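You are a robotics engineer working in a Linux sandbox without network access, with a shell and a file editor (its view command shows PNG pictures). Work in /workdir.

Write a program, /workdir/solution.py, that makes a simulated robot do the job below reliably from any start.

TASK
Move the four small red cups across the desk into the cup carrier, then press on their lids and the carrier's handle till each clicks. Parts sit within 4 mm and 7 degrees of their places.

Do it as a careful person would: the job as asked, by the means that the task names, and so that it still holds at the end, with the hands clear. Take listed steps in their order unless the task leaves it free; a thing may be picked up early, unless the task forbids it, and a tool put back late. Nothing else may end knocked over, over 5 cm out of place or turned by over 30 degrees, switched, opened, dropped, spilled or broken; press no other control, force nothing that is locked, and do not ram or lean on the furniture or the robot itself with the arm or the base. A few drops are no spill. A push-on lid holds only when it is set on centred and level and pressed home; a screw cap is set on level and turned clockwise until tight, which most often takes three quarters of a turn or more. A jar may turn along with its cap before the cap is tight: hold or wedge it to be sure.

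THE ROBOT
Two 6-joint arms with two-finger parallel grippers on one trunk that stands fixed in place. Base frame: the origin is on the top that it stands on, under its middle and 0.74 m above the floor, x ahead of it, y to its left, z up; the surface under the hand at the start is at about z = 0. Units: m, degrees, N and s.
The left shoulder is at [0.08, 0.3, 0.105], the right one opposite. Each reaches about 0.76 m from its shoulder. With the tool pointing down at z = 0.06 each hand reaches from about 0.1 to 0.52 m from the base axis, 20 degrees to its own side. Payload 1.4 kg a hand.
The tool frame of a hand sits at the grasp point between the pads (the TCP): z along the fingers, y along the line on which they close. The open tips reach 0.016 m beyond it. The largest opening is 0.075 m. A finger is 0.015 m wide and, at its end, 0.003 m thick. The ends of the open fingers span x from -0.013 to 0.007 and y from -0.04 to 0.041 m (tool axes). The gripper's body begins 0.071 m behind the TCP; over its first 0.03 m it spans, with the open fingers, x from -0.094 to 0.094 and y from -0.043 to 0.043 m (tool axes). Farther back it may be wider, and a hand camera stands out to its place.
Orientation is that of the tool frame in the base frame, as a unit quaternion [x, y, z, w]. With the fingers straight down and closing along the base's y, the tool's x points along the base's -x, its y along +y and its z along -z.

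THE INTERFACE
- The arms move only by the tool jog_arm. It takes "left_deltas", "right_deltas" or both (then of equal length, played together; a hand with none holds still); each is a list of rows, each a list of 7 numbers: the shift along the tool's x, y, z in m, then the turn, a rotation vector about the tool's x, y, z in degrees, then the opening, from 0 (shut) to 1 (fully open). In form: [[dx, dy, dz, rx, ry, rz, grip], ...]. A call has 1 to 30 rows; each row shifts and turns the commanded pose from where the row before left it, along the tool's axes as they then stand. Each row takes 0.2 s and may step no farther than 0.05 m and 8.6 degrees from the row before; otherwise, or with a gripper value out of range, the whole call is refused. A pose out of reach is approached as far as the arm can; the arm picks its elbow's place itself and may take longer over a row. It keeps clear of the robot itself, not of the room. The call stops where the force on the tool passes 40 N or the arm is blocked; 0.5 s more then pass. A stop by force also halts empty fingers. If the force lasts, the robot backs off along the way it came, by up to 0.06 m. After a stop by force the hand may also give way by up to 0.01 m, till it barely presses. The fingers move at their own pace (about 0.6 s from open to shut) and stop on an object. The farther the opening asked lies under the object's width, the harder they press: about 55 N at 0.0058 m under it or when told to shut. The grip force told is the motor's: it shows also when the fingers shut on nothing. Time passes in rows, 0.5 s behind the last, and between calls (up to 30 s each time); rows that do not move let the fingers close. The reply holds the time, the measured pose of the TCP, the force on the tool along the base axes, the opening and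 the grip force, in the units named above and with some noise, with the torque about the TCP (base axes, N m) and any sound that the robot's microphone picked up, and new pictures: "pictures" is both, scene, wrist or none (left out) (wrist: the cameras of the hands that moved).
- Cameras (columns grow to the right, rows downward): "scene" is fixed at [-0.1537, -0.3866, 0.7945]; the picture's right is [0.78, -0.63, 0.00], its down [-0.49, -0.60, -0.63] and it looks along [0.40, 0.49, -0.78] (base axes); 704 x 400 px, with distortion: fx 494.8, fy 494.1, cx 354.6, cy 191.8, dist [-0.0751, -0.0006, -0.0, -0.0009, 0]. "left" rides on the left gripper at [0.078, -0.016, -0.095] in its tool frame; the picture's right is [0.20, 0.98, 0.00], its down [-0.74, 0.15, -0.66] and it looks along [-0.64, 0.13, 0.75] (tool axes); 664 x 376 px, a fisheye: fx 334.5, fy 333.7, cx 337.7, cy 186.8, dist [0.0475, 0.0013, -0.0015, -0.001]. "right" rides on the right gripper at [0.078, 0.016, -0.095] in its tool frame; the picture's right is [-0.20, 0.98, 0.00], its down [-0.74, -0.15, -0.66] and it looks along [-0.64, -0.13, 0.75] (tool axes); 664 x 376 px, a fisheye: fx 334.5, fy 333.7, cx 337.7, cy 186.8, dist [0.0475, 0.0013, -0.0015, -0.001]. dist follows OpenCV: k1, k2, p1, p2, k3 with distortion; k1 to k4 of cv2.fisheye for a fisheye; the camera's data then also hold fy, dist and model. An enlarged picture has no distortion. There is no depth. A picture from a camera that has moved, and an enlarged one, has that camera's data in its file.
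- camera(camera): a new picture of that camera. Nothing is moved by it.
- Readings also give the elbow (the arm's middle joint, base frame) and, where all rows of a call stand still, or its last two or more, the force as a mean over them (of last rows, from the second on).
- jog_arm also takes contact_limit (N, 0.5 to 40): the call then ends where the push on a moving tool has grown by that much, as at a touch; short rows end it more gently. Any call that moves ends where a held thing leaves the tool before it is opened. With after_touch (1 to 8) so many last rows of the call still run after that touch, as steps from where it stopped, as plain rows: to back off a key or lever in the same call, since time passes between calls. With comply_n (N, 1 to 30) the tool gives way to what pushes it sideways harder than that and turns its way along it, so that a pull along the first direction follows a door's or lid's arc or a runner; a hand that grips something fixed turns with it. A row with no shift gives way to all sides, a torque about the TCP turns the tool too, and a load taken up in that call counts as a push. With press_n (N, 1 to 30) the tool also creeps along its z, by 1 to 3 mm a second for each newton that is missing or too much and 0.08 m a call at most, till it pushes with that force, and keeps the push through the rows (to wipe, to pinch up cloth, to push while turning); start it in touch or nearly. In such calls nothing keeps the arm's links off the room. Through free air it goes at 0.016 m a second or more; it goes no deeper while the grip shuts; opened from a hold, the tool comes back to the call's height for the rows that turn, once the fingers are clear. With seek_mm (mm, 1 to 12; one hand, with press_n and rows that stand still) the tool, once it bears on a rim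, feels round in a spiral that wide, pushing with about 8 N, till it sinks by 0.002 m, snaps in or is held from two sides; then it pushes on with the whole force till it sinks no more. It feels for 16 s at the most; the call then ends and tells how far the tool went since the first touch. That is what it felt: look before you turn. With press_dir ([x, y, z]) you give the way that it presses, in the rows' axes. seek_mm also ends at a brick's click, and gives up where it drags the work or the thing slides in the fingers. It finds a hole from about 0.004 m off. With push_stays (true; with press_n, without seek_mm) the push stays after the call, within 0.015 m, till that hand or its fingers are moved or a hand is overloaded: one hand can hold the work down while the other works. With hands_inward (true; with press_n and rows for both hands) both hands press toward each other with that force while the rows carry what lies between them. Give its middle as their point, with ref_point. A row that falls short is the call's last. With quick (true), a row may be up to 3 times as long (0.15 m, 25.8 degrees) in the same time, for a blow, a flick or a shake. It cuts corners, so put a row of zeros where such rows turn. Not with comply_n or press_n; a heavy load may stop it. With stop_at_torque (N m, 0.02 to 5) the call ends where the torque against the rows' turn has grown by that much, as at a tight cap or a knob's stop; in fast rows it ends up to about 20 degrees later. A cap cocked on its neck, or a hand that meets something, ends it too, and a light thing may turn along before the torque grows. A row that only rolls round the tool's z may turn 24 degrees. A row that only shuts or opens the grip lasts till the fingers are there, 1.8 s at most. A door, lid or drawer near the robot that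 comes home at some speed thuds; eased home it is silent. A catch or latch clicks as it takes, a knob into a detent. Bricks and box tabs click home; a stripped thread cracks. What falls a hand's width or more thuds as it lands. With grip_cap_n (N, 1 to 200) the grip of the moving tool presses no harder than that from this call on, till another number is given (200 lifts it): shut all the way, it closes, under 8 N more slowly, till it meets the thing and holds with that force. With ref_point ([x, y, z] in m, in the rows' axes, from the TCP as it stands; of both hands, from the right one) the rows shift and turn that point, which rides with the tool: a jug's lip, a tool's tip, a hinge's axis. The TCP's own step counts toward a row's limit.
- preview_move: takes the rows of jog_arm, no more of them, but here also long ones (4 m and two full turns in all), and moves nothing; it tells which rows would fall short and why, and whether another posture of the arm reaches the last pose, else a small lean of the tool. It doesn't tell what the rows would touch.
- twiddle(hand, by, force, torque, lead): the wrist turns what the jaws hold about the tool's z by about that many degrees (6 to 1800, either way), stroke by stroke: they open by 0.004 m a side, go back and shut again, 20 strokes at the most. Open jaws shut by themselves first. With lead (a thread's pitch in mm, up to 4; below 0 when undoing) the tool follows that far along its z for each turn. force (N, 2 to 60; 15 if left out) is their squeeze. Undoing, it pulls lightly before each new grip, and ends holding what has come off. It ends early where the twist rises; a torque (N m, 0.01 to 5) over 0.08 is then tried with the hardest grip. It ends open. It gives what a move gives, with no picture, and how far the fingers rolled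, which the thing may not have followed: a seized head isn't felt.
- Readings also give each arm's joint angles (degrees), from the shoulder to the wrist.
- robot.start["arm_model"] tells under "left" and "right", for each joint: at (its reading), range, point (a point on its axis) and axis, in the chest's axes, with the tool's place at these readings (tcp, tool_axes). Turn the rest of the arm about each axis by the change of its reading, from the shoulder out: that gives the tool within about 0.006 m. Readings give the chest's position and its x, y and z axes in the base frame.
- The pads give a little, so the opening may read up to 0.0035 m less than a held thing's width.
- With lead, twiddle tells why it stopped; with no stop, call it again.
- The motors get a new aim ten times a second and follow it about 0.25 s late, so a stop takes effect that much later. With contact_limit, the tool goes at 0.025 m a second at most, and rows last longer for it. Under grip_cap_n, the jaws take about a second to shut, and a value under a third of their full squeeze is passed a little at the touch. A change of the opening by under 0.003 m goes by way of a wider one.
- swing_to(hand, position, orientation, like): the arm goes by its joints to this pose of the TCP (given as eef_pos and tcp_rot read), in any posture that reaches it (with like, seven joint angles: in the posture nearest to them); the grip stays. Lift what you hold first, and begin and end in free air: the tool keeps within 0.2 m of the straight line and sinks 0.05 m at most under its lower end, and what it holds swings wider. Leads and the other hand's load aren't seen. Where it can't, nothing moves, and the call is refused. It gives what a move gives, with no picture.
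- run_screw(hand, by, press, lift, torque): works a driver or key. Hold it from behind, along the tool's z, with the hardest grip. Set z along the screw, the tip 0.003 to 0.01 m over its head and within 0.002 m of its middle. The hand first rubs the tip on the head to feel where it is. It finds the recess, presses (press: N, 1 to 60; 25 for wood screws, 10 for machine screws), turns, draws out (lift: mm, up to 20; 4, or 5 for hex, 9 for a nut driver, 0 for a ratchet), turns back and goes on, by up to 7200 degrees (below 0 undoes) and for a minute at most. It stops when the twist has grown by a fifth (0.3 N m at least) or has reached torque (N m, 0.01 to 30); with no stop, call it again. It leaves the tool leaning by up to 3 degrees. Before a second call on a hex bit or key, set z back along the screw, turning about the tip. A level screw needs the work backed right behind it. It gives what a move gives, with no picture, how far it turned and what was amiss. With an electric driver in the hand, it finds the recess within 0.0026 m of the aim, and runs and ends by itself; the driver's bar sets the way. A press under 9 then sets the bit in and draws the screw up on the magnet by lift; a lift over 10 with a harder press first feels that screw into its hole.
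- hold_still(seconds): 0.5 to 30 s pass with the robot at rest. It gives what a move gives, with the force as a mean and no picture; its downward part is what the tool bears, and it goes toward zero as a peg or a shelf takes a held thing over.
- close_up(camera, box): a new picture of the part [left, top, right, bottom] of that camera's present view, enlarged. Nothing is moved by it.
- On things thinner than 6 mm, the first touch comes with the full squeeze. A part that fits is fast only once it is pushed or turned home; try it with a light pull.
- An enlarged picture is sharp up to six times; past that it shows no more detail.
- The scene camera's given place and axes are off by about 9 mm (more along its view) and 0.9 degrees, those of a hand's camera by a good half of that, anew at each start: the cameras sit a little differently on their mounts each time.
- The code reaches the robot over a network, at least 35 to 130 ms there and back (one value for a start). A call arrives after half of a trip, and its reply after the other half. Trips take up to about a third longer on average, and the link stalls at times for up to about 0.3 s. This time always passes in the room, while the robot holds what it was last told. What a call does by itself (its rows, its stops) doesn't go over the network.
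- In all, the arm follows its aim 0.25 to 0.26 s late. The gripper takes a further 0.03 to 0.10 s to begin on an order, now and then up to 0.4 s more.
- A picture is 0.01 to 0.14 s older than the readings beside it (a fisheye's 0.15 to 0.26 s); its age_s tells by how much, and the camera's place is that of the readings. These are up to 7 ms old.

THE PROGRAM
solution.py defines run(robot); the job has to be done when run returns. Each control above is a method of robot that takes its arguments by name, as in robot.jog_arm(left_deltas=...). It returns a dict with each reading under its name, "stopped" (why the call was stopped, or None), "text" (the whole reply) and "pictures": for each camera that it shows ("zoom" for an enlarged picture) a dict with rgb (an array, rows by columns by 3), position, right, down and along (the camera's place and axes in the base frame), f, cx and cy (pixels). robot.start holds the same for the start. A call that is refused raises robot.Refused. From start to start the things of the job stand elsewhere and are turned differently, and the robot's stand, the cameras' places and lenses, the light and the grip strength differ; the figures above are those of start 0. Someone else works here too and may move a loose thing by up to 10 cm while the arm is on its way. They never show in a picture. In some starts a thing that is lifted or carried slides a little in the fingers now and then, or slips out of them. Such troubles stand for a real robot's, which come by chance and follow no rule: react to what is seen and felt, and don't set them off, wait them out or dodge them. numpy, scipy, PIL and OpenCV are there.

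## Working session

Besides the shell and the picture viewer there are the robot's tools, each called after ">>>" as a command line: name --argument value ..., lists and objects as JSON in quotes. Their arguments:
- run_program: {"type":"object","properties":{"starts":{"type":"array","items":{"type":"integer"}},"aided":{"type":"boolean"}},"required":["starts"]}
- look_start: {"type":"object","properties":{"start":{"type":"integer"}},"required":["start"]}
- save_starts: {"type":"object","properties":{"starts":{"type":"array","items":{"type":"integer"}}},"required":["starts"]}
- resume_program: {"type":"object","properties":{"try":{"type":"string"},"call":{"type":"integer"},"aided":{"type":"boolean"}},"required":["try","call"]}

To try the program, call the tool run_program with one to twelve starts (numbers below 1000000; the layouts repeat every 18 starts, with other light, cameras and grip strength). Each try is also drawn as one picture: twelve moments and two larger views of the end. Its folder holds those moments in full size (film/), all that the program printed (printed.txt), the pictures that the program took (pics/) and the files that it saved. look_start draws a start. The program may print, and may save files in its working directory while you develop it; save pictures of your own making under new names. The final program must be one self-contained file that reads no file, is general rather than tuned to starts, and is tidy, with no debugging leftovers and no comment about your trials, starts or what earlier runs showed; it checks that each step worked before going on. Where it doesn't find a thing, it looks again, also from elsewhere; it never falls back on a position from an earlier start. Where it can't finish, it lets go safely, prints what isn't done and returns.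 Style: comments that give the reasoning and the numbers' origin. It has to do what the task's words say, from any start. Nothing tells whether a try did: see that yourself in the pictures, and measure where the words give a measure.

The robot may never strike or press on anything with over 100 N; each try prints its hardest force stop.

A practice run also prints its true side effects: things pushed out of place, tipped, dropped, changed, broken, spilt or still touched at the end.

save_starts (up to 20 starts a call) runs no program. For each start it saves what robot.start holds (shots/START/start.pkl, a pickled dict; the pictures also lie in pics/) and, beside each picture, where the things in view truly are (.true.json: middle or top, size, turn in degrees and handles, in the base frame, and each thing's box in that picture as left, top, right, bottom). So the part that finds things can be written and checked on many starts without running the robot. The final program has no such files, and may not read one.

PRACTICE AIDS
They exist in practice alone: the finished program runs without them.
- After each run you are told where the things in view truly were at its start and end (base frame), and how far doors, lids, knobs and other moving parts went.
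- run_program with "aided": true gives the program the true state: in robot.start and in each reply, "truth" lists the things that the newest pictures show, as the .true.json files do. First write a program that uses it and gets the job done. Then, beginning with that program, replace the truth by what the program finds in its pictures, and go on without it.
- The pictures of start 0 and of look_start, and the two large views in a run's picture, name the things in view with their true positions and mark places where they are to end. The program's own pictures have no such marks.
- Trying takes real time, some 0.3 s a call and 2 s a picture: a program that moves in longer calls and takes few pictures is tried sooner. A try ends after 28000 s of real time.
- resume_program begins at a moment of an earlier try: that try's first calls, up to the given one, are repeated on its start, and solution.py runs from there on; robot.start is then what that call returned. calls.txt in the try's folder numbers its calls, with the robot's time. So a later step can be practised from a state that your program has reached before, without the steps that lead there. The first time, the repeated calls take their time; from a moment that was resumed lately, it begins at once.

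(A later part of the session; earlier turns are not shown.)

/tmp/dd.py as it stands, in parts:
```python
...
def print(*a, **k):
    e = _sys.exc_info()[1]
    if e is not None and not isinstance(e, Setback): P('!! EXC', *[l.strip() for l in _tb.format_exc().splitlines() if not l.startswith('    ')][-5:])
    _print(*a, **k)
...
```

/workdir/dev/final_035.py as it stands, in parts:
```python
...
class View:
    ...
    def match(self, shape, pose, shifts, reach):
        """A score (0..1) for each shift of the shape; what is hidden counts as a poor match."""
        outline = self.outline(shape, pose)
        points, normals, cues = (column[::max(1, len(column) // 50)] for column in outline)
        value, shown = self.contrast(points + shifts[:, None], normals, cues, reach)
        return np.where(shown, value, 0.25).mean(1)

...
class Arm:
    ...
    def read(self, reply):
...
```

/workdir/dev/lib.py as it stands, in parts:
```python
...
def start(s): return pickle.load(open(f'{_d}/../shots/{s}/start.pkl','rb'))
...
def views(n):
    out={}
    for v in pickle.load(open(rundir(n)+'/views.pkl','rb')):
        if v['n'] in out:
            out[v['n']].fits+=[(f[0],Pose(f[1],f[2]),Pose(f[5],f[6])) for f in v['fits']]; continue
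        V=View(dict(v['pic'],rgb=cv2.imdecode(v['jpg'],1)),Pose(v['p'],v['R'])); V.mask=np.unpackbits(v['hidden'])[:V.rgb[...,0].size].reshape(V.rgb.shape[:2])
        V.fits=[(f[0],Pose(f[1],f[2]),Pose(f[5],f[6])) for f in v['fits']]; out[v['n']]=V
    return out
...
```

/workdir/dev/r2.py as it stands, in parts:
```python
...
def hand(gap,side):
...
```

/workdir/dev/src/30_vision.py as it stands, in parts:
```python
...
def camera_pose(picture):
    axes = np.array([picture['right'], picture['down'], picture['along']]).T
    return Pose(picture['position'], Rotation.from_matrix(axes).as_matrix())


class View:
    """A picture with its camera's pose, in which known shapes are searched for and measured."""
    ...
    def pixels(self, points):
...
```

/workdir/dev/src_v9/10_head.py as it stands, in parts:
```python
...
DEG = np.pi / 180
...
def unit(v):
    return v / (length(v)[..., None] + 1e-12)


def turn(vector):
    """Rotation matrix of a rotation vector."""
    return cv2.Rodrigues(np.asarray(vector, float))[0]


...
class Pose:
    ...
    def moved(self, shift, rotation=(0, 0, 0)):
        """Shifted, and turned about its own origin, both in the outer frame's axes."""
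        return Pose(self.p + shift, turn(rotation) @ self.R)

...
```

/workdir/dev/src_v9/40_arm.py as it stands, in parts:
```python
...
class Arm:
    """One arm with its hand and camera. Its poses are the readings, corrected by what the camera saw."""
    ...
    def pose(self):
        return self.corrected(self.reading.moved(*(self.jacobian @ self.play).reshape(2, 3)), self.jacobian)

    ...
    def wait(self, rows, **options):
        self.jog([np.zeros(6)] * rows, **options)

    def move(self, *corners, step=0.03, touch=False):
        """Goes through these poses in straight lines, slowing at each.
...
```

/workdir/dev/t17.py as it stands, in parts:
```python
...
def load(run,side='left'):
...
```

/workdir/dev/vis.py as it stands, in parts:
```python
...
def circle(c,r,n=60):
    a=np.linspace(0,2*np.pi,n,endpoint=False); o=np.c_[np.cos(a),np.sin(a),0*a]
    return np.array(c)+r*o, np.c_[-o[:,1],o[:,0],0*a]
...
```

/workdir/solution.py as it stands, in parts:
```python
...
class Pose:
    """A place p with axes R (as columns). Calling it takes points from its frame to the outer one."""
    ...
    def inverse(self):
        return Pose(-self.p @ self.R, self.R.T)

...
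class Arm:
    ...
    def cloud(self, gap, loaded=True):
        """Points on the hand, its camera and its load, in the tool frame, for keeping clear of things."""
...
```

```bash
cd /workdir/runs/037_start1034; n=$(grep -n '!! the right hand did not' log.txt | head -1 | cut -d: -f1); sed -n "$((n-32)),$((n+40))p" log.txt | cut -c1-230; tail -3 log.txt
```

```text
   v146 wake<use carrier [278.0,41.5,9.1] d [-0.7,-1.5,-0.9] tilt [0.1,0.6] yaw 89.9 sup 0.82/0.38 seen 0.82 sd [0.5,0.8,0.5]
   v146 wake<use carrier [278.7,42.9,10.0] d [0.0,0.0,0.0] tilt [0.0,0.0] yaw 89.9 sup 0.00/0.00 seen 0.00 sd [10.0,10.0,10.0]
   v146 find<note lid [344.0,-102.1,4.2] d [4.0,5.9,-5.8] tilt [-0.8,1.2] yaw -0.0 sup 1.00/0.86 seen 1.00 sd [1.3,1.4,1.6]
   v146 find<note lid [445.2,-38.6,2.5] d [9.2,9.4,-7.5] tilt [-0.8,1.7] yaw -0.0 sup 0.93/0.76 seen 1.00 sd [2.5,2.3,2.0]
   v146 find<note lid [263.1,-213.9,6.4] d [-0.9,2.1,-3.6] tilt [-0.9,-0.7] yaw 0.0 sup 1.00/0.84 seen 0.59 sd [1.6,1.0,2.6]
   v146 find<note lid [264.9,-212.3,6.2] d [4.9,-0.3,-3.8] tilt [-0.4,0.9] yaw -0.0 sup 1.00/0.85 seen 1.00 sd [0.7,0.3,1.2]
   v146 find<note lid [342.8,-104.3,8.8] d [2.8,-0.3,-1.2] tilt [-1.9,2.0] yaw -0.0 sup 1.00/0.89 seen 0.53 sd [4.2,4.1,5.5]
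   v146 find<note lid [266.0,-210.4,6.7] d [2.0,1.6,-3.3] tilt [-0.2,0.9] yaw -0.0 sup 1.00/0.84 seen 1.00 sd [0.9,0.2,1.3]
   v146 find<note lid [348.1,-98.8,4.4] d [4.1,5.2,-5.6] tilt [-1.0,0.8] yaw -0.0 sup 1.00/0.84 seen 1.00 sd [1.7,0.9,1.7]
   v146 find<note lid [448.6,-36.4,4.2] d [8.6,3.6,-5.8] tilt [-0.4,1.8] yaw -0.0 sup 0.98/0.72 seen 1.00 sd [3.1,1.8,2.2]
   v146 find<note lid [176.0,-155.5,8.0] d [-0.0,0.5,-2.0] tilt [-2.0,0.5] yaw -0.0 sup 1.00/0.85 seen 0.68 sd [0.5,0.5,1.4]
   v146 find<note handle [426.1,49.4,6.8] d [6.1,5.4,-3.2] tilt [-0.1,0.4] yaw 89.9 sup 0.87/0.48 seen 1.00 sd [1.9,1.9,1.1]
   v146 find<note lid [345.6,-102.9,5.6] d [5.6,-2.9,-4.4] tilt [0.8,1.3] yaw 0.0 sup 0.99/0.83 seen 1.00 sd [1.4,0.7,1.5]
   v146 find<note lid [266.9,-216.1,2.8] d [2.9,-4.1,-7.2] tilt [1.0,-0.3] yaw -0.0 sup 0.95/0.71 seen 0.69 sd [2.6,3.6,3.9]
   v146 find<note handle [417.9,42.4,12.7] d [-2.1,-1.6,2.7] tilt [-0.1,-0.9] yaw 88.3 sup 0.84/0.48 seen 1.00 sd [1.2,0.4,0.8]
   v146 find<note lid [443.7,-37.6,7.0] d [-0.3,-1.6,-3.0] tilt [1.2,1.4] yaw 0.0 sup 0.90/0.62 seen 0.63 sd [2.2,1.0,2.8]
   v146 find<note handle [420.9,46.7,9.4] d [0.9,2.7,-0.6] tilt [0.1,0.3] yaw 90.1 sup 0.93/0.51 seen 1.00 sd [0.7,0.8,1.0]
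#147 277.2 r move<go n22 [413.3,-53.6,113.8] F [0.1,0.6,2.5] gap 75.0 0N  err [1.0,-0.2,-0.4] rot [0.1,0.0,0.2]
   v148 find<note lid [444.8,-39.8,7.7] d [1.1,2.2,0.3] tilt [0.0,0.5] yaw -0.0 sup 0.94/0.75 seen 1.00 sd [0.5,0.3,0.7]
   v148 find<note lid [444.8,-39.8,7.7] d [0.8,0.2,-2.3] tilt [0.1,0.5] yaw 0.0 sup 0.94/0.75 seen 1.00 sd [0.5,0.3,0.7]
   v148 find<note handle [421.4,44.6,10.3] d [-2.6,-3.4,0.3] tilt [-0.2,-0.1] yaw 87.7 sup 0.96/0.80 seen 0.32 sd [2.8,4.4,5.1]
   v148 fetch<work lid [444.9,-39.7,7.7] d [0.0,0.0,-0.0] tilt [0.0,0.4] yaw -0.0 sup 0.95/0.74 seen 1.00 sd [0.5,0.3,0.7]
   v148 fetch<work lid [444.9,-39.7,7.6] d [0.1,0.1,-0.1] tilt [0.4,0.5] yaw 0.1 sup 0.94/0.75 seen 1.00 sd [0.5,0.3,0.7]
   v148 fetch<work lid [444.8,-39.8,7.8] d [-0.0,-0.0,0.0] tilt [-0.4,0.4] yaw -0.1 sup 0.96/0.75 seen 1.00 sd [0.5,0.3,0.7]
   v148 fetch<work lid [444.7,-39.8,7.9] d [-0.1,-0.1,0.2] tilt [0.0,1.0] yaw 0.0 sup 0.95/0.72 seen 1.00 sd [0.5,0.3,0.7]
   v148 fetch<work lid [445.0,-39.6,7.5] d [0.2,0.1,-0.2] tilt [-0.0,-0.0] yaw 0.0 sup 0.95/0.76 seen 1.00 sd [0.5,0.3,0.7]
#149 preview_move every row is in reach
#150 285.5 r move<go n16 [436.7,-36.3,71.3] F [2.9,-0.2,6.7] gap 74.7 0N  err [0.1,-1.7,5.0] rot [0.1,0.1,-0.3]
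   v151 follow<take lid [444.8,-40.0,9.0] d [-0.0,-0.3,1.3] tilt [0.0,0.2] yaw -0.0 sup 0.94/0.75 seen 1.00 sd [0.3,0.1,0.4]
#152 287.4 r move<settle n5 [443.3,-35.5,64.5] F [2.7,-2.3,12.6] gap 74.5 0N  err [5.8,1.0,16.1] rot [1.5,-1.9,-0.5]
   v153 follow<take lid [443.2,-38.3,7.8] d [-1.6,1.7,-1.2] tilt [-0.1,0.3] yaw -0.0 sup 0.96/0.73 seen 1.00 sd [0.3,0.1,0.3]
#154 289.6 r move<settle n6 [438.7,-40.3,30.3] F [0.2,0.1,1.8] gap 74.9 0N stopped in row 6 (right hand): the force on the tool passed its limit at 40 N (the readings are from after the stop); the commanded pose is now the measure
!! the right hand did not get where it was sent move<settle
#155 291.0 r recover<persist n4 [438.9,-40.5,30.5] F [1.2,0.8,1.9] gap 74.9 0N  stops so far: 1, the hardest at 40 N
#156 294.7 r move<let_go n15 [439.8,-40.4,176.2] F [-9.3,-7.7,-6.1] gap 75.0 0N  stops so far: 1, the hardest at 40 N err [0.6,-0.0,-2.6] rot [1.0,-1.1,0.0]
   v157 find<note lid [442.7,-40.4,8.8] d [-1.3,-0.4,-1.2] tilt [1.9,-1.8] yaw -0.0 sup 1.00/0.78 seen 0.31 sd [4.2,0.9,6.8]
   v157 find<note handle [420.0,47.6,10.3] d [4.0,-4.4,0.3] tilt [-1.8,-2.9] yaw 90.9 sup 0.79/0.51 seen 0.68 sd [0.8,2.7,1.1]
#158 301.9 r move<go n16 [236.1,-4.4,207.8] F [5.1,6.3,4.4] gap 75.0 0N  stops so far: 1, the hardest at 40 N err [0.0,0.9,-1.2] rot [0.1,0.6,-0.1]
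   v159 track<review carrier [278.8,45.2,12.2] d [0.1,2.2,2.2] tilt [0.1,0.5] yaw 89.8 sup 0.78/0.42 seen 0.87 sd [0.2,0.3,0.3]
   v159 sits<review cup [321.9,2.0,16.0] d [0.1,0.0,0.8] tilt [0.3,-0.4] yaw 89.8 sup 0.67/0.47 seen 1.00 sd [1.0,0.7,0.8]
   v159 sits<review cup [235.8,2.4,16.4] d [0.2,0.3,0.4] tilt [0.5,0.3] yaw 89.8 sup 0.84/0.74 seen 0.49 sd [1.5,1.5,0.8]
   v159 sits<review cup [322.4,87.5,16.0] d [0.3,-0.6,0.7] tilt [0.6,-0.6] yaw 89.8 sup 0.67/0.41 seen 1.00 sd [1.1,1.3,1.0]
   v159 sits<review cup [236.0,87.4,17.5] d [0.2,-1.0,1.3] tilt [0.6,0.1] yaw 89.8 sup 0.61/0.51 seen 0.96 sd [0.6,1.2,0.8]
   v159 sits<review lid [327.2,0.9,87.0] d [4.8,-0.9,1.8] tilt [-2.2,3.2] yaw 89.9 sup 0.25/0.17 seen 1.00 sd [1.6,1.3,1.9]
   v159 sits<review lid [238.9,-0.6,85.7] d [2.7,-2.6,-0.3] tilt [0.4,1.1] yaw 89.8 sup 0.28/0.16 seen 0.78 sd [0.5,0.8,1.5]
   v159 sits<review lid [327.7,88.5,88.4] d [5.1,0.5,3.0] tilt [-3.9,0.9] yaw 89.9 sup 0.26/0.18 seen 1.00 sd [1.3,2.0,2.2]
   v159 sits<review lid [241.0,90.7,88.5] d [4.5,2.5,2.4] tilt [-3.3,0.1] yaw 89.8 sup 0.27/0.19 seen 0.89 sd [0.5,2.1,2.4]
   v159 sits<review handle [279.1,45.4,30.9] d [0.2,0.3,-0.2] tilt [-2.5,-1.1] yaw 89.4 sup 0.08/0.05 seen 1.00 sd [2.3,2.4,2.5]
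   v159 find<note lid [447.2,-37.1,5.2] d [3.2,-1.1,-4.8] tilt [0.1,0.8] yaw 0.0 sup 0.95/0.75 seen 1.00 sd [2.0,0.4,1.9]
   v159 find<note lid [345.1,-99.5,7.0] d [1.1,-3.5,-3.0] tilt [2.0,0.1] yaw 0.0 sup 1.00/0.84 seen 0.62 sd [2.3,0.2,3.2]
   v159 find<note handle [422.5,47.4,10.0] d [-1.5,-4.6,0.0] tilt [-2.6,-1.1] yaw 97.0 sup 0.88/0.56 seen 0.39 sd [2.5,1.0,2.8]
#160 311.8 r move<go n25 [261.8,-392.8,178.6] F [4.4,-1.1,3.4] gap 75.0 0N  stops so far: 1, the hardest at 40 N err [-0.7,-1.9,0.0] rot [-0.1,0.4,0.1]
#161 318.7 l move<go n30 [177.4,-133.3,102.7] F [0.0,-0.1,1.0] gap 75.0 0N  stops so far: 1, the hardest at 40 N
#162 319.9 l move<go n3 [177.5,-132.4,73.1] F [-3.6,10.9,-3.4] gap 75.0 0N  stops so far: 1, the hardest at 40 N err [-3.4,4.4,-8.5] rot [1.1,-0.4,-1.0]
   v163 find<note lid [175.7,-161.7,13.8] d [-2.3,3.8,5.8] tilt [-0.9,0.4] yaw -0.0 sup 0.98/0.80 seen 1.00 sd [0.2,0.5,0.5]
   v163 find<note lid [345.0,-105.4,11.9] d [1.0,-1.4,1.9] tilt [-0.6,0.8] yaw -0.0 sup 1.00/0.93 seen 1.00 sd [1.1,0.3,0.7]
   v163 find<note lid [175.7,-161.7,13.8] d [-0.3,2.3,3.8] tilt [-0.9,0.5] yaw -0.0 sup 0.98/0.81 seen 1.00 sd [0.2,0.5,0.5]
   v163 fetch<work lid [175.7,-161.7,13.9] d [-0.0,0.0,0.0] tilt [-0.9,0.5] yaw -0.0 sup 0.98/0.80 seen 1.00 sd [0.2,0.5,0.5]
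   v163 fetch<work lid [175.7,-161.6,14.0] d [-0.1,0.1,0.1] tilt [-0.6,0.4] yaw 0.1 sup 0.98/0.80 seen 1.00 sd [0.2,0.5,0.5]
   v163 fetch<work lid [175.8,-161.8,13.7] d [0.0,-0.1,-0.1] tilt [-1.2,0.4] yaw -0.1 sup 0.98/0.80 seen 1.00 sd [0.2,0.5,0.5]
   v163 fetch<work lid [175.7,-161.6,13.9] d [-0.0,0.1,0.1] tilt [-0.8,0.7] yaw 0.1 sup 0.98/0.80 seen 1.00 sd [0.2,0.5,0.5]
   v163 fetch<work lid [175.7,-161.8,13.8] d [0.0,-0.1,-0.1] tilt [-0.9,0.2] yaw -0.1 sup 0.98/0.80 seen 1.00 sd [0.2,0.5,0.5]
#164 preview_move every row is in reach
#165 323.5 l move<go n5 [184.2,-148.2,66.1] F [2.7,-11.5,2.2] gap 75.0 0N  stops so far: 1, the hardest at 40 N err [0.8,-1.2,-2.3] rot [0.2,-0.3,0.5]
   v166 follow<take lid [176.3,-162.1,14.4] d [0.6,-0.5,0.5] tilt [-0.9,0.4] yaw -0.0 sup 0.98/0.87 seen 1.00 sd [0.2,0.4,0.4]
#167 325.2 l move<settle n4 [183.9,-148.1,47.0] F [3.1,-11.8,1.0] gap 75.0 0N  stops so far: 1, the hardest at 40 N err [-0.1,-0.8,-1.4] rot [0.0,0.3,0.2]
   v168 follow<take lid [176.6,-163.2,15.1] d [0.3,-1.1,0.7] tilt [-1.1,0.2] yaw 0.0 sup 0.99/0.76 seen 1.00 sd [0.2,0.4,0.3]
#169 327.0 l move<settle n4 [184.7,-149.1,36.3] F [0.3,-2.1,1.7] gap 75.0 0N  stops so far: 1, the hardest at 40 N err [0.2,-0.9,1.4] rot [-0.1,0.2,-0.1]
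   v170 follow<take lid [176.6,-162.4,14.1] d [0.0,0.9,-1.0] tilt [-0.8,0.2] yaw 0.0 sup 0.97/0.85 seen 1.00 sd [0.2,0.3,0.3]
#171 328.9 l move<take n5 [184.6,-148.5,29.1] F [0.2,-0.9,5.3] gap 74.9 0N  stops so far: 1, the hardest at 40 N err [0.2,-1.1,5.6] rot [-0.3,0.1,-0.1]
#172 331.1 l fingers<take n3 [186.3,-148.3,29.0] F [1.8,-6.8,7.3] gap 61.4 10N grip_cap_n=6  stops so far: 1, the hardest at 40 N
#173 332.4 l fingers<take n3 [186.4,-148.3,28.9] F [1.0,-7.6,6.9] gap 61.0 26N grip_cap_n=30  stops so far: 1, the hardest at 40 N
#174 334.1 l move<take n5 [187.3,-149.2,57.6] F [0.1,0.0,-2.9] gap 61.0 26N  stops so far: 1, the hardest at 40 N err [0.9,-0.8,0.7] rot [0.1,0.0,0.1]
left bend [-0.0,-0.0,-0.2,-2.5,0.8,2.6] offset [-11.1,-0.4,3.9] mount [86.9,-16.7,-97.9] clicks 5 fric [1.0,1.0,0.6,1.0,0.9,1.0]
right bend [0.2,-0.0,-0.1,1.1,2.4,-1.9] offset [3.6,1.9,1.1] mount [75.3,17.3,-87.5] clicks 0 fric [1.0,1.0,1.0,1.0,1.0,1.0]
cpu 139 calls 303
```

```bash
cd /workdir/dev; cp final_035.py /tmp/keep.py; cat > t37.py <<'E'
import glob,re,os
rows=[]
for d in sorted(glob.glob('../runs/0[23]*_start*')):
    if not os.path.exists(d+'/log.txt') or int(d.split('/')[-1][:3])<22: continue
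    s=int(d.split('start')[1]); L=open(d+'/log.txt').read().split('\n')
    for i,l in enumerate(L):
        m=re.match(r'#(\d+) \S+ (.) move<(settle|go|let_go|take)\S* n\d+ \[(.*?)\] F \[(.*?)\].* err \[(.*?)\]',l)
        if not m: continue
        p,F,e=[list(map(float,m.group(k).split(','))) for k in (4,5,6)]
        if m.group(3)=='take' and p[2]<45 and 'gap 7' in l: continue
        if F[2]>8 and e[2]>3 or max(map(abs,e))>11: print(d.split('/')[-1],'lay',s%18,l[:150])
E
python3 t37.py | head -60; echo; for d in ../runs/0[23]*_start*; do s=${d##*start}; if [ $((s%18)) = 8 ] && [ -f $d/log.txt ]; then echo $d; grep -A7 -E "follow<take lid \[4[34][0-9.]*,-[34]" $d/log.txt | grep -E "^#" | head -4| cut -c1-130; fi; done
```

```text
022_start22 lay 4 #245 420.6 l move<settle n10 [449.7,99.8,87.5] F [8.5,-5.2,1.4] gap 75.0 0N  err [-13.7,6.6,-4.4] rot [1.8,2.8,0.2]
023_start43 lay 7 #65 123.9 l move<let_go n4 [362.5,168.7,198.2] F [-7.2,2.2,-6.2] gap 13.0 0N  err [-2.5,1.2,20.0] rot [0.0,-0.0,-0.0]
023_start47 lay 11 #322 541.3 l move<settle n3 [330.2,34.3,141.3] F [-6.6,2.5,9.2] gap 6.1 48N  err [1.2,-3.7,5.6] rot [-1.4,-0.8,-0.5] off [-4.0,-2.4,28.5]
023_start47 lay 11 #328 548.4 l move<settle n3 [329.3,36.6,138.7] F [-1.7,-1.7,22.9] gap 6.1 48N  err [1.4,-2.9,4.9] rot [-1.4,-0.9,0.0] off [-3.2,-2.7,27.8]
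023_start47 lay 11 #334 555.5 l move<settle n3 [329.1,38.6,134.0] F [-1.6,-3.4,25.6] gap 6.1 48N  err [1.9,-2.9,4.8] rot [-1.4,-1.0,-0.1] off [-3.1,-3.3,27.8]
023_start47 lay 11 #340 562.6 l move<settle n3 [329.2,40.4,132.4] F [-3.6,-2.6,31.6] gap 6.1 48N  err [2.2,-2.6,4.9] rot [-1.4,-1.1,-0.1] off [-2.8,-3.7,27.9]
023_start47 lay 11 #348 578.1 l move<settle n6 [324.8,39.9,174.3] F [6.3,-4.5,3.8] gap 6.1 48N  stops so far: 1 err [-2.8,3.4,11.9] rot [-1.1,-1.5,0.3]
023_start47 lay 11 #359 591.4 l move<settle n3 [325.7,37.8,142.7] F [4.9,-2.4,8.6] gap 6.1 48N  stops so far: 1 err [-2.5,0.9,6.4] rot [-1.2,-0.6,0.6] off [0.8,1.7,29.3]
023_start47 lay 11 #371 605.6 l move<settle n3 [329.9,38.0,141.1] F [0.9,-1.9,16.5] gap 6.1 48N  stops so far: 1 err [-0.9,-1.3,5.7] rot [-1.7,-1.1,-0.7] off [-2.1,-0.8,
023_start47 lay 11 #377 612.9 l move<settle n3 [334.5,35.5,140.1] F [-5.1,3.1,19.1] gap 6.1 48N  stops so far: 1 err [3.1,-3.3,4.9] rot [-0.5,-0.0,0.3] off [-2.4,-3.0,27
023_start47 lay 11 #383 620.0 l move<settle n3 [332.5,36.8,140.2] F [-0.1,-0.4,20.7] gap 6.1 48N  stops so far: 1 err [3.2,-2.8,11.1] rot [-2.2,-2.2,-0.5] off [-4.2,-6.3
023_start47 lay 11 #407 655.5 l move<settle n3 [328.0,34.9,143.1] F [-0.2,-2.3,16.5] gap 6.1 46N  stops so far: 1 err [-2.4,0.2,6.6] rot [-0.4,-0.5,-0.5] off [-0.4,3.4,2
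023_start47 lay 11 #413 662.8 l move<settle n3 [329.1,33.4,143.0] F [1.0,-0.9,15.3] gap 6.1 47N  stops so far: 1 err [-1.4,-0.6,7.9] rot [-1.7,-0.5,0.3] off [-3.3,2.5,30
023_start47 lay 11 #419 669.8 l move<settle n3 [334.6,31.6,141.4] F [-7.2,1.5,20.6] gap 6.1 48N  stops so far: 1 err [2.2,-3.2,6.3] rot [-0.2,-0.3,0.3] off [-3.6,-0.8,29
023_start47 lay 11 #425 676.9 l move<settle n3 [332.4,34.7,141.3] F [-3.4,-2.8,23.7] gap 6.1 47N  stops so far: 1 err [-0.1,-2.3,10.6] rot [-2.5,-2.2,-0.4] off [-6.0,-1.
023_start47 lay 11 #431 684.2 l move<settle n3 [336.6,33.8,134.6] F [-7.7,2.4,30.0] gap 6.1 48N  stops so far: 1 err [4.4,-3.4,7.0] rot [-1.1,-0.0,0.1] off [-5.1,-2.4,30
023_start47 lay 11 #464 730.6 l move<settle n3 [332.7,34.3,143.0] F [3.1,-1.8,14.4] gap 6.1 47N  stops so far: 2 err [0.7,-0.8,6.3] rot [-1.3,-1.3,-0.1] off [-2.9,-0.8,2
023_start47 lay 11 #470 737.8 l move<settle n3 [334.8,32.4,141.5] F [-3.1,1.7,16.8] gap 6.1 47N  stops so far: 2 err [2.8,-3.9,8.1] rot [-0.8,-0.2,-0.1] off [-5.2,-1.1,3
023_start47 lay 11 #476 745.0 l move<settle n3 [330.5,36.3,139.3] F [0.7,-0.9,21.5] gap 6.1 47N  stops so far: 2 err [-0.2,-0.6,8.7] rot [-2.2,-1.9,-0.1] off [-3.9,-0.7,
023_start47 lay 11 #493 772.4 l move<settle n5 [333.0,27.6,157.8] F [6.4,-3.8,4.1] gap 6.1 47N  stops so far: 3 err [2.3,-5.3,15.9] rot [-2.1,-1.4,-0.9] off [-8.7,-2.4,4
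023_start47 lay 11 #538 840.0 l move<settle n3 [338.2,32.2,143.8] F [3.1,-3.6,9.9] gap 6.1 48N  stops so far: 3 err [-0.3,0.2,6.4] rot [-1.7,-0.5,-0.2] off [-4.2,-0.4,29
023_start47 lay 11 #544 847.1 l move<settle n3 [339.0,29.1,142.8] F [-5.5,4.4,9.1] gap 6.1 47N  stops so far: 3 err [1.6,-1.6,6.2] rot [-0.6,-0.0,0.7] off [-4.4,-1.4,29.
023_start47 lay 11 #550 854.1 l move<settle n3 [338.4,30.7,142.7] F [2.0,-2.1,16.5] gap 6.1 47N  stops so far: 3 err [0.3,-0.7,6.6] rot [-1.5,-1.7,-0.2] off [-5.0,-2.8,2
023_start47 lay 11 #556 861.4 l move<settle n3 [342.5,30.0,141.5] F [-4.5,1.6,20.1] gap 6.1 47N  stops so far: 3 err [3.1,-2.9,9.1] rot [-1.2,-0.5,-0.2] off [-6.6,-3.5,3
023_start47 lay 11 #572 888.1 l move<settle n7 [336.3,36.1,176.8] F [7.5,-5.7,4.4] gap 6.1 47N  stops so far: 3 err [-3.0,4.8,12.9] rot [-1.0,-1.1,0.6]
023_start47 lay 11 #589 908.5 l move<settle n3 [339.7,31.5,143.1] F [2.9,-1.4,13.5] gap 6.1 46N  stops so far: 3 err [-1.2,-0.9,5.5] rot [-1.4,-0.5,0.3] off [-3.0,-1.2,2
023_start47 lay 11 #601 922.7 l move<settle n3 [343.3,34.0,143.1] F [3.0,-3.7,11.8] gap 6.1 46N  stops so far: 3 err [1.0,-0.3,5.3] rot [-1.3,-1.8,-0.4] off [-2.5,-5.5,2
023_start47 lay 11 #607 929.8 l move<settle n3 [344.8,31.0,142.2] F [-4.3,3.3,9.7] gap 6.1 48N  stops so far: 3 err [3.7,-1.9,4.8] rot [-0.4,-0.2,0.1] off [-2.6,-5.7,27.
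023_start47 lay 11 #618 948.4 l move<go n7 [268.6,98.3,217.1] F [-0.1,-0.3,3.3] gap 6.1 48N  stops so far: 3 err [-5.3,-1.9,-11.4] rot [0.2,2.1,0.3]
023_start47 lay 11 #620 952.5 l move<go n15 [340.4,37.1,220.7] F [-6.4,3.9,-6.4] gap 6.1 47N  stops so far: 3 err [-1.6,1.7,12.2] rot [-2.7,-3.4,-0.4]
023_start47 lay 11 #622 955.3 l move<settle n9 [336.2,38.1,152.5] F [1.2,1.0,3.1] gap 6.1 47N  stops so far: 3 err [-2.7,5.6,-11.4] rot [1.8,0.7,0.5] off [10.3,3.5,36.8]
023_start47 lay 11 #650 988.6 l move<settle n3 [336.0,33.8,142.6] F [7.6,-2.4,9.6] gap 6.1 47N  stops so far: 3 err [2.9,-0.6,5.5] rot [-1.4,-2.1,-0.6] off [-1.2,-6.1,28
023_start47 lay 11 #656 995.7 l move<settle n3 [337.9,34.0,141.7] F [-0.2,0.9,15.1] gap 6.1 48N  stops so far: 3 err [4.2,-3.0,5.2] rot [-1.0,-0.9,0.3] off [-2.9,-5.4,28
023_start47 lay 11 #675 1026.1 l move<go n19 [453.2,48.8,128.2] F [-8.4,5.9,-4.8] gap 6.1 47N  stops so far: 3 err [-13.0,11.3,-7.1] rot [-0.3,-2.1,0.1]
023_start47 lay 11 #685 1039.9 l move<let_go n9 [453.2,49.7,201.4] F [1.4,0.1,-2.8] gap 19.1 0N  stops so far: 3 err [-6.3,3.8,25.1] rot [-4.5,-7.8,-0.1]
026_start70 lay 16 #279 599.1 l move<go n13 [263.3,249.6,196.4] F [3.7,2.2,3.2] gap 6.2 52N  err [-12.5,0.9,-1.2] rot [-2.6,-10.5,-0.1]
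026_start88 lay 16 #252 436.1 l move<go n13 [262.0,253.0,201.9] F [1.1,1.2,1.4] gap 6.5 48N  err [-14.8,6.8,2.2] rot [-2.2,-11.0,0.1]
029_start106 lay 16 #304 634.2 l move<go n13 [265.5,250.5,194.6] F [3.5,0.5,3.1] gap 6.1 44N  err [-11.8,3.6,1.0] rot [-2.7,-9.4,0.2]
029_start124 lay 16 #300 674.4 l move<go n13 [263.6,251.1,197.7] F [4.1,1.3,3.4] gap 6.2 44N  err [-13.4,2.7,1.4] rot [-2.7,-10.9,0.2]
032_start232 lay 16 #285 627.7 l move<go n12 [263.5,249.0,193.0] F [3.2,1.5,3.7] gap 6.3 50N  err [-14.0,0.7,-2.1] rot [-2.9,-9.0,0.3]
032_start232 lay 16 #305 650.6 l move<go n6 [259.7,246.5,193.8] F [2.8,-1.1,4.6] gap 6.3 49N  err [-15.7,-1.3,-2.2] rot [-3.1,-9.1,0.3]
037_start1034 lay 8 #152 287.4 r move<settle n5 [443.3,-35.5,64.5] F [2.7,-2.3,12.6] gap 74.5 0N  err [5.8,1.0,16.1] rot [1.5,-1.9,-0.5]

../runs/020_start8
../runs/021_start26
#226 395.3 l move<settle n4 [445.1,-33.3,45.1] F [-0.1,-0.6,2.7] gap 75.0 0N  err [-0.7,-1.4,1.3] rot [-0.2,0.2,0.1]
#228 396.9 l move<settle n4 [445.0,-30.1,29.3] F [0.6,-1.4,3.5] gap 75.0 0N  err [-0.5,0.2,-0.3] rot [-0.3,-0.0,-0.2]
#230 398.5 l move<take n4 [446.2,-30.4,24.1] F [-3.1,0.6,5.1] gap 75.0 0N  err [1.1,0.3,6.7] rot [-0.2,-0.3,-0.1]
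#231 400.7 l fingers<take n3 [445.0,-31.6,23.5] F [-3.3,1.0,4.6] gap 61.6 7N grip_cap_n=6 
../runs/023_start44
#249 448.1 l move<settle n4 [446.8,-32.1,45.9] F [9.3,-6.3,0.9] gap 75.0 0N  err [0.9,0.5,1.1] rot [-0.1,-0.2,0.1]
#251 449.7 l move<settle n4 [444.0,-30.4,32.9] F [0.5,-0.5,2.8] gap 75.0 0N  err [-0.6,1.5,1.7] rot [-0.0,0.1,0.2]
#253 451.4 l move<take n5 [443.1,-30.0,24.1] F [1.5,0.0,7.3] gap 74.9 0N  err [-0.7,1.7,4.6] rot [0.0,-0.0,0.1]
#254 453.4 l fingers<take n3 [441.2,-32.0,24.0] F [-0.8,3.0,4.8] gap 61.6 9N grip_cap_n=6 
../runs/024_start62
#285 549.6 l move<settle n4 [444.8,-29.4,46.3] F [0.2,-1.3,2.8] gap 75.0 0N  err [-1.5,1.5,1.5] rot [-0.0,0.2,0.2]
#287 551.1 l move<settle n4 [444.5,-28.3,32.3] F [-2.0,1.0,2.0] gap 75.0 0N  err [-0.6,1.5,1.7] rot [0.2,0.3,-0.0]
#289 553.0 l move<take n5 [443.5,-30.5,24.1] F [-1.9,2.4,3.4] gap 75.0 0N  err [-1.3,-1.7,4.2] rot [-0.3,-0.0,-0.3]
#290 555.1 l fingers<take n3 [441.9,-31.9,23.7] F [-3.6,3.4,3.8] gap 61.6 8N grip_cap_n=6 
../runs/026_start80
#204 334.1 l move<settle n4 [442.5,-31.3,43.8] F [0.9,-0.8,2.9] gap 74.9 0N  err [-0.6,-1.1,-0.1] rot [-0.3,0.0,-0.2]
#206 335.7 l move<settle n4 [444.7,-32.4,33.5] F [-1.0,0.4,2.8] gap 74.9 0N  err [0.8,-2.3,3.4] rot [-0.5,-0.3,-0.2]
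#207 337.1 l nudge<settle n4 [444.1,-30.3,30.2] F [0.4,0.0,3.2] gap 74.9 0N  e 1.7 2.1 went [-0.0,0.1,0.5,-0.2,0.4,-0.1]
#209 338.7 l move<take n4 [444.4,-28.8,23.9] F [-0.5,-1.4,4.5] gap 74.9 0N  err [-0.1,-1.0,4.2] rot [-0.2,0.1,-0.1]
../runs/030_start206
#243 397.1 l move<settle n4 [444.7,-31.1,46.1] F [8.4,-7.0,1.2] gap 74.9 0N  err [-0.3,-0.3,1.6] rot [0.0,-0.1,-0.1]
#245 398.7 l move<settle n4 [443.7,-31.1,30.6] F [-0.7,1.4,2.7] gap 74.9 0N  err [-1.0,0.4,0.4] rot [0.1,0.1,-0.1]
#247 400.3 l move<take n4 [443.3,-31.0,23.8] F [-0.2,2.4,5.7] gap 74.9 0N  err [-0.9,0.5,4.5] rot [-0.3,-0.2,0.1]
#248 402.4 l fingers<take n3 [441.9,-32.6,23.8] F [-2.7,4.0,4.1] gap 61.6 10N grip_cap_n=6 
../runs/032_start224
#221 404.7 l move<settle n4 [443.2,-31.8,46.9] F [0.5,0.9,2.8] gap 74.5 0N  err [0.4,-0.9,3.0] rot [0.1,0.2,-0.2]
#223 406.3 l move<settle n4 [442.8,-32.1,30.4] F [0.2,0.5,2.6] gap 74.5 0N  err [0.1,-0.9,0.7] rot [-0.2,0.1,0.2]
#225 407.9 l move<take n4 [443.0,-31.1,23.9] F [5.3,-3.2,7.6] gap 74.5 0N  err [-0.0,-0.7,4.5] rot [-0.2,-0.0,0.2]
#226 410.4 l fingers<take n3 [441.2,-33.7,23.6] F [3.4,-2.1,7.0] gap 61.7 7N grip_cap_n=6 
../runs/037_start1034
#152 287.4 r move<settle n5 [443.3,-35.5,64.5] F [2.7,-2.3,12.6] gap 74.5 0N  err [5.8,1.0,16.1] rot [1.5,-1.9,-0.5]
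#154 289.6 r move<settle n6 [438.7,-40.3,30.3] F [0.2,0.1,1.8] gap 74.9 0N stopped in row 6 (right hand): the force on the tool pa
#155 291.0 r recover<persist n4 [438.9,-40.5,30.5] F [1.2,0.8,1.9] gap 74.9 0N  stops so far: 1, the hardest at 40 N
#156 294.7 r move<let_go n15 [439.8,-40.4,176.2] F [-9.3,-7.7,-6.1] gap 75.0 0N  stops so far: 1, the hardest at 40 N err [0.6,-0.
```

```bash
cd /workdir/dev; grep -n "held\|handle" ../runs/037_start1034/log.txt | tail -22 | cut -c1-120 | head -14; cat > t38.py <<'E'
from lib import *
import sys
V=views('37:1034'); 
ks=sorted(V); print(ks[-14:])
E
python3 t38.py; tail -45 ../runs/037_start1034/log.txt | grep "^#" | cut -c1-110
```

```text
271:   v159 sits<review handle [279.1,45.4,30.9] d [0.2,0.3,-0.2] tilt [-2.5,-1.1] yaw 89.4 sup 0.08/0.05 seen 1.00 sd [
274:   v159 find<note handle [422.5,47.4,10.0] d [-1.5,-4.6,0.0] tilt [-2.6,-1.1] yaw 97.0 sup 0.88/0.56 seen 0.39 sd [2
297:   v175 inspect<take held1.000 [178.7,-161.6,43.1] d [-0.2,-0.1,0.4] tilt [-0.6,0.3] yaw -76.0 sup 0.74/0.59 seen 0.
299:   v177 inspect<align held1.000 [324.2,86.9,120.2] d [0.6,-0.0,-0.5] tilt [0.7,-0.1] yaw -39.0 sup 0.87/0.56 seen 0.
333:   v202 inspect<take held1.000 [346.7,-101.0,39.4] d [-0.1,-0.4,-0.4] tilt [-0.5,0.2] yaw -24.8 sup 0.97/0.82 seen 0
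335:   v204 inspect<align held1.000 [236.2,86.1,118.7] d [0.2,-0.8,-0.8] tilt [-0.6,0.9] yaw -50.7 sup 0.80/0.48 seen 0.
371:   v231 inspect<take held1.000 [268.5,-213.5,41.0] d [0.5,1.6,1.8] tilt [0.5,-0.3] yaw -67.9 sup 0.97/0.81 seen 0.74
373:   v233 inspect<align held1.000 [322.5,-1.9,120.3] d [0.1,-0.2,-0.1] tilt [-0.1,0.5] yaw -49.2 sup 0.95/0.66 seen 0.
388:   v244 find<note handle [420.1,43.3,12.6] d [0.1,-0.7,2.6] tilt [-0.5,-0.5] yaw 88.7 sup 0.92/0.57 seen 1.00 sd [0.
407:   v258 inspect<take held1.000 [442.7,-40.9,34.7] d [0.6,-0.3,-0.3] tilt [0.1,1.6] yaw -57.3 sup 0.91/0.58 seen 0.78
409:   v260 inspect<align held1.000 [238.3,-2.6,126.6] d [0.2,0.2,0.3] tilt [-1.1,-1.5] yaw -59.7 sup 0.81/0.67 seen 0.7
421:   v270 find<note handle [418.5,43.9,11.6] d [0.4,-1.5,-1.0] tilt [-0.2,-0.2] yaw 89.3 sup 0.97/0.62 seen 1.00 sd [0
422:   v270 find<note handle [418.5,43.8,11.5] d [-1.5,-0.2,1.5] tilt [-0.2,-0.1] yaw 89.3 sup 0.97/0.61 seen 1.00 sd [0
425:   v273 follow<take handle [418.7,42.3,11.7] d [0.2,-1.5,0.1] tilt [-0.2,-0.2] yaw 89.4 sup 1.00/0.82 seen 0.84 sd [
[260, 262, 268, 270, 273, 275, 278, 282, 284, 287, 289, 297, 299, 301]
#277 493.6 l nudge<settle n4 [420.9,51.3,86.4] F [0.4,0.6,1.7] gap 74.9 0N  stops so far: 1, the hardest at 40
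#279 499.6 l fingers<take n3 [420.9,51.6,84.2] F [-1.2,-0.5,1.6] gap 6.8 6N grip_cap_n=6  stops so far: 1, the
#280 500.8 l fingers<take n3 [420.9,51.5,84.2] F [-1.0,1.6,1.8] gap 6.2 49N grip_cap_n=45  stops so far: 1, th
#281 502.5 l move<take n5 [419.7,52.7,107.0] F [-11.5,5.5,-4.9] gap 6.2 48N  stops so far: 1, the hardest at 4
#283 506.3 l move<go n13 [283.8,52.0,195.0] F [6.3,-4.3,4.9] gap 6.2 49N  stops so far: 1, the hardest at 40 N
#285 509.1 l move<settle n8 [282.8,50.4,150.9] F [6.3,-3.2,3.6] gap 6.2 49N  stops so far: 1, the hardest at 4
#286 510.6 l nudge<settle n4 [282.4,51.7,149.9] F [5.7,-4.1,3.6] gap 6.2 48N  stops so far: 1, the hardest at 
#288 512.9 l move<settle n5 [282.2,50.6,128.4] F [4.2,-4.0,2.0] gap 6.2 48N  stops so far: 1, the hardest at 4
#290 515.5 l move<enter n6 [281.2,50.2,113.6] F [5.8,-5.9,2.3] gap 6.2 48N  stops so far: 1, the hardest at 40
#291 517.1 l move<press n5 [282.3,51.6,103.5] F [4.7,-4.8,2.7] gap 6.2 49N  stops so far: 1, the hardest at 40
#292 518.4 l move<press n3 [282.4,52.0,101.6] F [3.9,-4.7,5.4] gap 6.2 49N  heard: snap stops so far: 1, the h
#293 519.5 l move<press n2 [282.5,52.1,101.8] F [3.1,-3.1,2.1] gap 6.2 48N  stops so far: 1, the hardest at 40
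#294 520.9 l fingers<let_go n3 [282.5,52.2,101.8] F [1.7,-2.5,1.8] gap 19.2 0N  stops so far: 1, the hardest a
#295 523.4 l move<let_go n9 [281.7,53.5,182.0] F [-4.8,5.2,-4.4] gap 19.2 0N  stops so far: 1, the hardest at 
#296 525.0 l fingers<let_go n3 [280.9,53.3,182.1] F [-3.9,4.5,-3.3] gap 75.0 0N  stops so far: 1, the hardest 
#298 529.5 l move<go n15 [245.2,87.7,206.1] F [6.0,-3.6,4.7] gap 75.0 0N  stops so far: 1, the hardest at 40 N
#300 533.7 l move<go n11 [277.8,112.1,204.3] F [3.7,-5.0,3.6] gap 75.0 0N  stops so far: 1, the hardest at 40 
#302 541.2 l move<go n30 [259.4,388.3,190.4] F [0.4,-0.2,2.3] gap 75.0 0N  stops so far: 1, the hardest at 40 
#303 542.3 l move<go n2 [260.7,389.1,176.0] F [0.6,-0.1,2.4] gap 75.0 0N  stops so far: 1, the hardest at 40 N
```

```bash
cd /workdir/dev; cat src/10_head.py src/20_shapes.py src/30_vision.py src/40_arm.py > ../solution.py; cat >> ../solution.py <<'E'

def run(robot):
    import pickle
    arm = Arm(robot, 'left'); out = []
    arm.move(arm.pose.moved(0.1 * Z))
    pic = robot.start['pictures']['scene']; cam = View(pic, camera_pose(pic))
    p = np.array([0.38, 0.04, 0.30]); sight = unit(p - cam.pose.p); z = unit(np.cross(sight, Z))
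    z *= np.sign(z[0])
    for roll in (0, 30, 60, 90, -30, -60):
        x = -sight; R = np.array([x, np.cross(z, x), z]).T @ turn(roll * DEG * Z)
        try:
            arm.read(robot.swing_to(hand='left', position=list(map(float, p)), orientation=list(map(float, Rotation.from_matrix(R).as_quat()))))
        except Exception as e:
            print(roll, e); continue
        arm.wait(3)
        u = cam.pixels(arm.reading(np.array([[0, 0, -0.07]])))[0]
        q = robot.close_up(camera='scene', box=[int(u[0] - 100), int(u[1] - 80), int(u[0] + 100), int(u[1] + 80)])['pictures']['zoom']
        out.append((roll, arm.reading.p, arm.reading.R, arm.gap, q))
    pickle.dump(out, open('hand.pkl', 'wb'))
E
```

```text
(no output)
```

>>> run_program --starts '[0]'

```text
start 0: the program crashed; ended at 5 s after 5 calls; force stops 0; side effects: none; picture: runs/038_start0/film.png
truly, at the start (base frame, m): small red cup middle [0.364, 0.329, 0.048], turned -179.0 degrees; small red cup middle [0.433, 0.228, 0.048], turned -141.0 degrees; small red cup middle [0.24, 0.342, 0.048], turned 104.0 degrees; small red cup middle [0.184, 0.234, 0.048], turned -112.0 degrees; small black lid middle [0.421, -0.169, 0.018], turned -93.0 degrees; small black lid middle [0.342, -0.135, 0.018], turned -178.0 degrees; small black lid middle [0.225, -0.103, 0.018], turned -90.0 degrees; small black lid middle [0.14, -0.166, 0.014], turned -106.0 degrees; carrier handle middle [0.415, 0.045, 0.071], turned -90.0 degrees; display module middle [0.38, -0.305, 0.022], turned -90.0 degrees; encoder knob middle [0.38, -0.38, 0.028], turned -90.0 degrees; driver module middle [0.31, -0.281, 0.024], turned -90.0 degrees; driver module middle [0.31, -0.334, 0.024], turned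 -90.0 degrees; driver module middle [0.31, -0.387, 0.024], turned -90.0 degrees; plug-in relay middle [0.24, -0.3, 0.033], turned -90.0 degrees; plug-in relay middle [0.24, -0.375, 0.033], turned -90.0 degrees
truly, at the end (base frame, m): small red cup middle [0.364, 0.329, 0.048], turned -179.0 degrees; small red cup middle [0.433, 0.228, 0.048], turned -141.0 degrees; small red cup middle [0.24, 0.342, 0.048], turned 104.0 degrees; small red cup middle [0.184, 0.234, 0.048], turned -112.0 degrees; small black lid middle [0.421, -0.169, 0.018], turned -93.0 degrees; small black lid middle [0.342, -0.135, 0.018], turned -178.0 degrees; small black lid middle [0.225, -0.103, 0.018], turned -90.0 degrees; small black lid middle [0.14, -0.166, 0.014], turned -106.0 degrees; carrier handle middle [0.415, 0.045, 0.071], turned -90.0 degrees; display module middle [0.38, -0.305, 0.022], turned -90.0 degrees; encoder knob middle [0.38, -0.38, 0.028], turned -90.0 degrees; driver module middle [0.31, -0.281, 0.024], turned -90.0 degrees; driver module middle [0.31, -0.334, 0.024], turned -90.0 degrees; driver module middle [0.31, -0.387, 0.024], turned -90.0 degrees; plug-in relay middle [0.24, -0.3, 0.033], turned -90.0 degrees; plug-in relay middle [0.24, -0.375, 0.033], turned -90.0 degrees
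0 it found no way there; nothing moved
Traceback (most recent call last):
  File "solution.py", line 778, in run
    q = robot.close_up(camera='scene', box=[int(u[0] - 100), int(u[1] - 80), int(u[0] + 100), int(u[1] + 80)])['pictures']['zoom']
        ~~~~~~~~~~~~~~^^^^^^^^^^^^^^^^^^^^^^^^^^^^^^^^^^^^^^^^^^^^^^^^^^^^^^^^^^^^^^^^^^^^^^^^^^^^^^^^^^^^^^^^
Refused: -20 is not a number from 0 to 400
```

```bash
cd /workdir; python3 - <<'E'
s=open('solution.py').read()
s=s.replace("np.array([0.38, 0.04, 0.30])","np.array([0.31, -0.07, 0.25])").replace("(0, 30, 60, 90, -30, -60)","(30, 0, -30, -60, -90, 60, 90, 120)")
s=s.replace("        q = robot.close_up(","        u = np.clip(u, (100, 80), (604, 320))\n        q = robot.close_up(")
open('solution.py','w').write(s)
E
```

```text
(no output)
```

>>> run_program --starts '[0]' --aided true

```text
start 0: the program ran to its end; ended at 11 s after 17 calls; force stops 0; side effects: none; picture: runs/039_start0/film.png
truly, at the start (base frame, m): small red cup middle [0.364, 0.329, 0.048], turned -179.0 degrees; small red cup middle [0.433, 0.228, 0.048], turned -141.0 degrees; small red cup middle [0.24, 0.342, 0.048], turned 104.0 degrees; small red cup middle [0.184, 0.234, 0.048], turned -112.0 degrees; small black lid middle [0.421, -0.169, 0.018], turned -93.0 degrees; small black lid middle [0.342, -0.135, 0.018], turned -178.0 degrees; small black lid middle [0.225, -0.103, 0.018], turned -90.0 degrees; small black lid middle [0.14, -0.166, 0.014], turned -106.0 degrees; carrier handle middle [0.415, 0.045, 0.071], turned -90.0 degrees; display module middle [0.38, -0.305, 0.022], turned -90.0 degrees; encoder knob middle [0.38, -0.38, 0.028], turned -90.0 degrees; driver module middle [0.31, -0.281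, 0.024], turned -90.0 degrees; driver module middle [0.31, -0.334, 0.024], turned -90.0 degrees; driver module middle [0.31, -0.387, 0.024], turned -90.0 degrees; plug-in relay middle [0.24, -0.3, 0.033], turned -90.0 degrees; plug-in relay middle [0.24, -0.375, 0.033], turned -90.0 degrees
truly, at the end (base frame, m): small red cup middle [0.366, 0.324, 0.048], turned -179.0 degrees; small red cup middle [0.434, 0.223, 0.048], turned -142.0 degrees; small red cup middle [0.242, 0.338, 0.048], turned 104.0 degrees; small red cup middle [0.185, 0.23, 0.048], turned -113.0 degrees; small black lid middle [0.42, -0.173, 0.018], turned -93.0 degrees; small black lid middle [0.341, -0.139, 0.018], turned -178.0 degrees; small black lid middle [0.224, -0.106, 0.018], turned -90.0 degrees; small black lid middle [0.138, -0.168, 0.014], turned -108.0 degrees; carrier handle middle [0.415, 0.04, 0.071], turned -91.0 degrees; display module middle [0.38, -0.305, 0.022], turned -90.0 degrees; encoder knob middle [0.38, -0.38, 0.028], turned -90.0 degrees; driver module middle [0.31, -0.281, 0.024], turned -90.0 degrees; driver module middle [0.31, -0.334, 0.024], turned -90.0 degrees; driver module middle [0.31, -0.387, 0.024], turned -90.0 degrees; plug-in relay middle [0.24, -0.3, 0.033], turned -90.0 degrees; plug-in relay middle [0.24, -0.375, 0.033], turned -90.0 degrees
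0 it found no way there; nothing moved
-30 it found no way there; nothing moved
-60 it found no way there; nothing moved
-90 it found no way there; nothing moved
```

```bash
cd /workdir/dev; cp final_035.py ../solution.py; cat > t39.py <<'E'
from lib import *
class R: start=start(0)
a=Arm(R,'left'); ims=[]
for roll,p,Rm,gap,q in pickle.load(open('../runs/039_start0/hand.pkl','rb')):
    v=View(q,camera_pose(q)); t=Pose(p,Rm); im=(255*(q['rgb'][...,::-1]/255.)**0.55).astype(np.uint8).copy()
    print(roll,im.shape,'eye in tool',np.round(unit(t.inverse()(v.pose.p)),2).tolist())
    for u in v.pixels(t(a.cloud(gap))): cv2.circle(im,tuple(int(x) for x in u),2,(0,255,0),-1)
    cv2.putText(im,str(roll),(5,25),0,0.8,(0,255,255),2); ims.append(im)
cv2.imwrite('a.png',np.vstack([np.hstack(ims[:2]),np.hstack(ims[2:])]))
E
python3 t39.py
```

```text
30 (397, 704, 3) eye in tool [0.86, -0.51, -0.03]
60 (397, 704, 3) eye in tool [0.5, -0.86, -0.02]
90 (397, 704, 3) eye in tool [0.01, -1.0, -0.0]
120 (397, 704, 3) eye in tool [-0.5, -0.87, -0.01]
```

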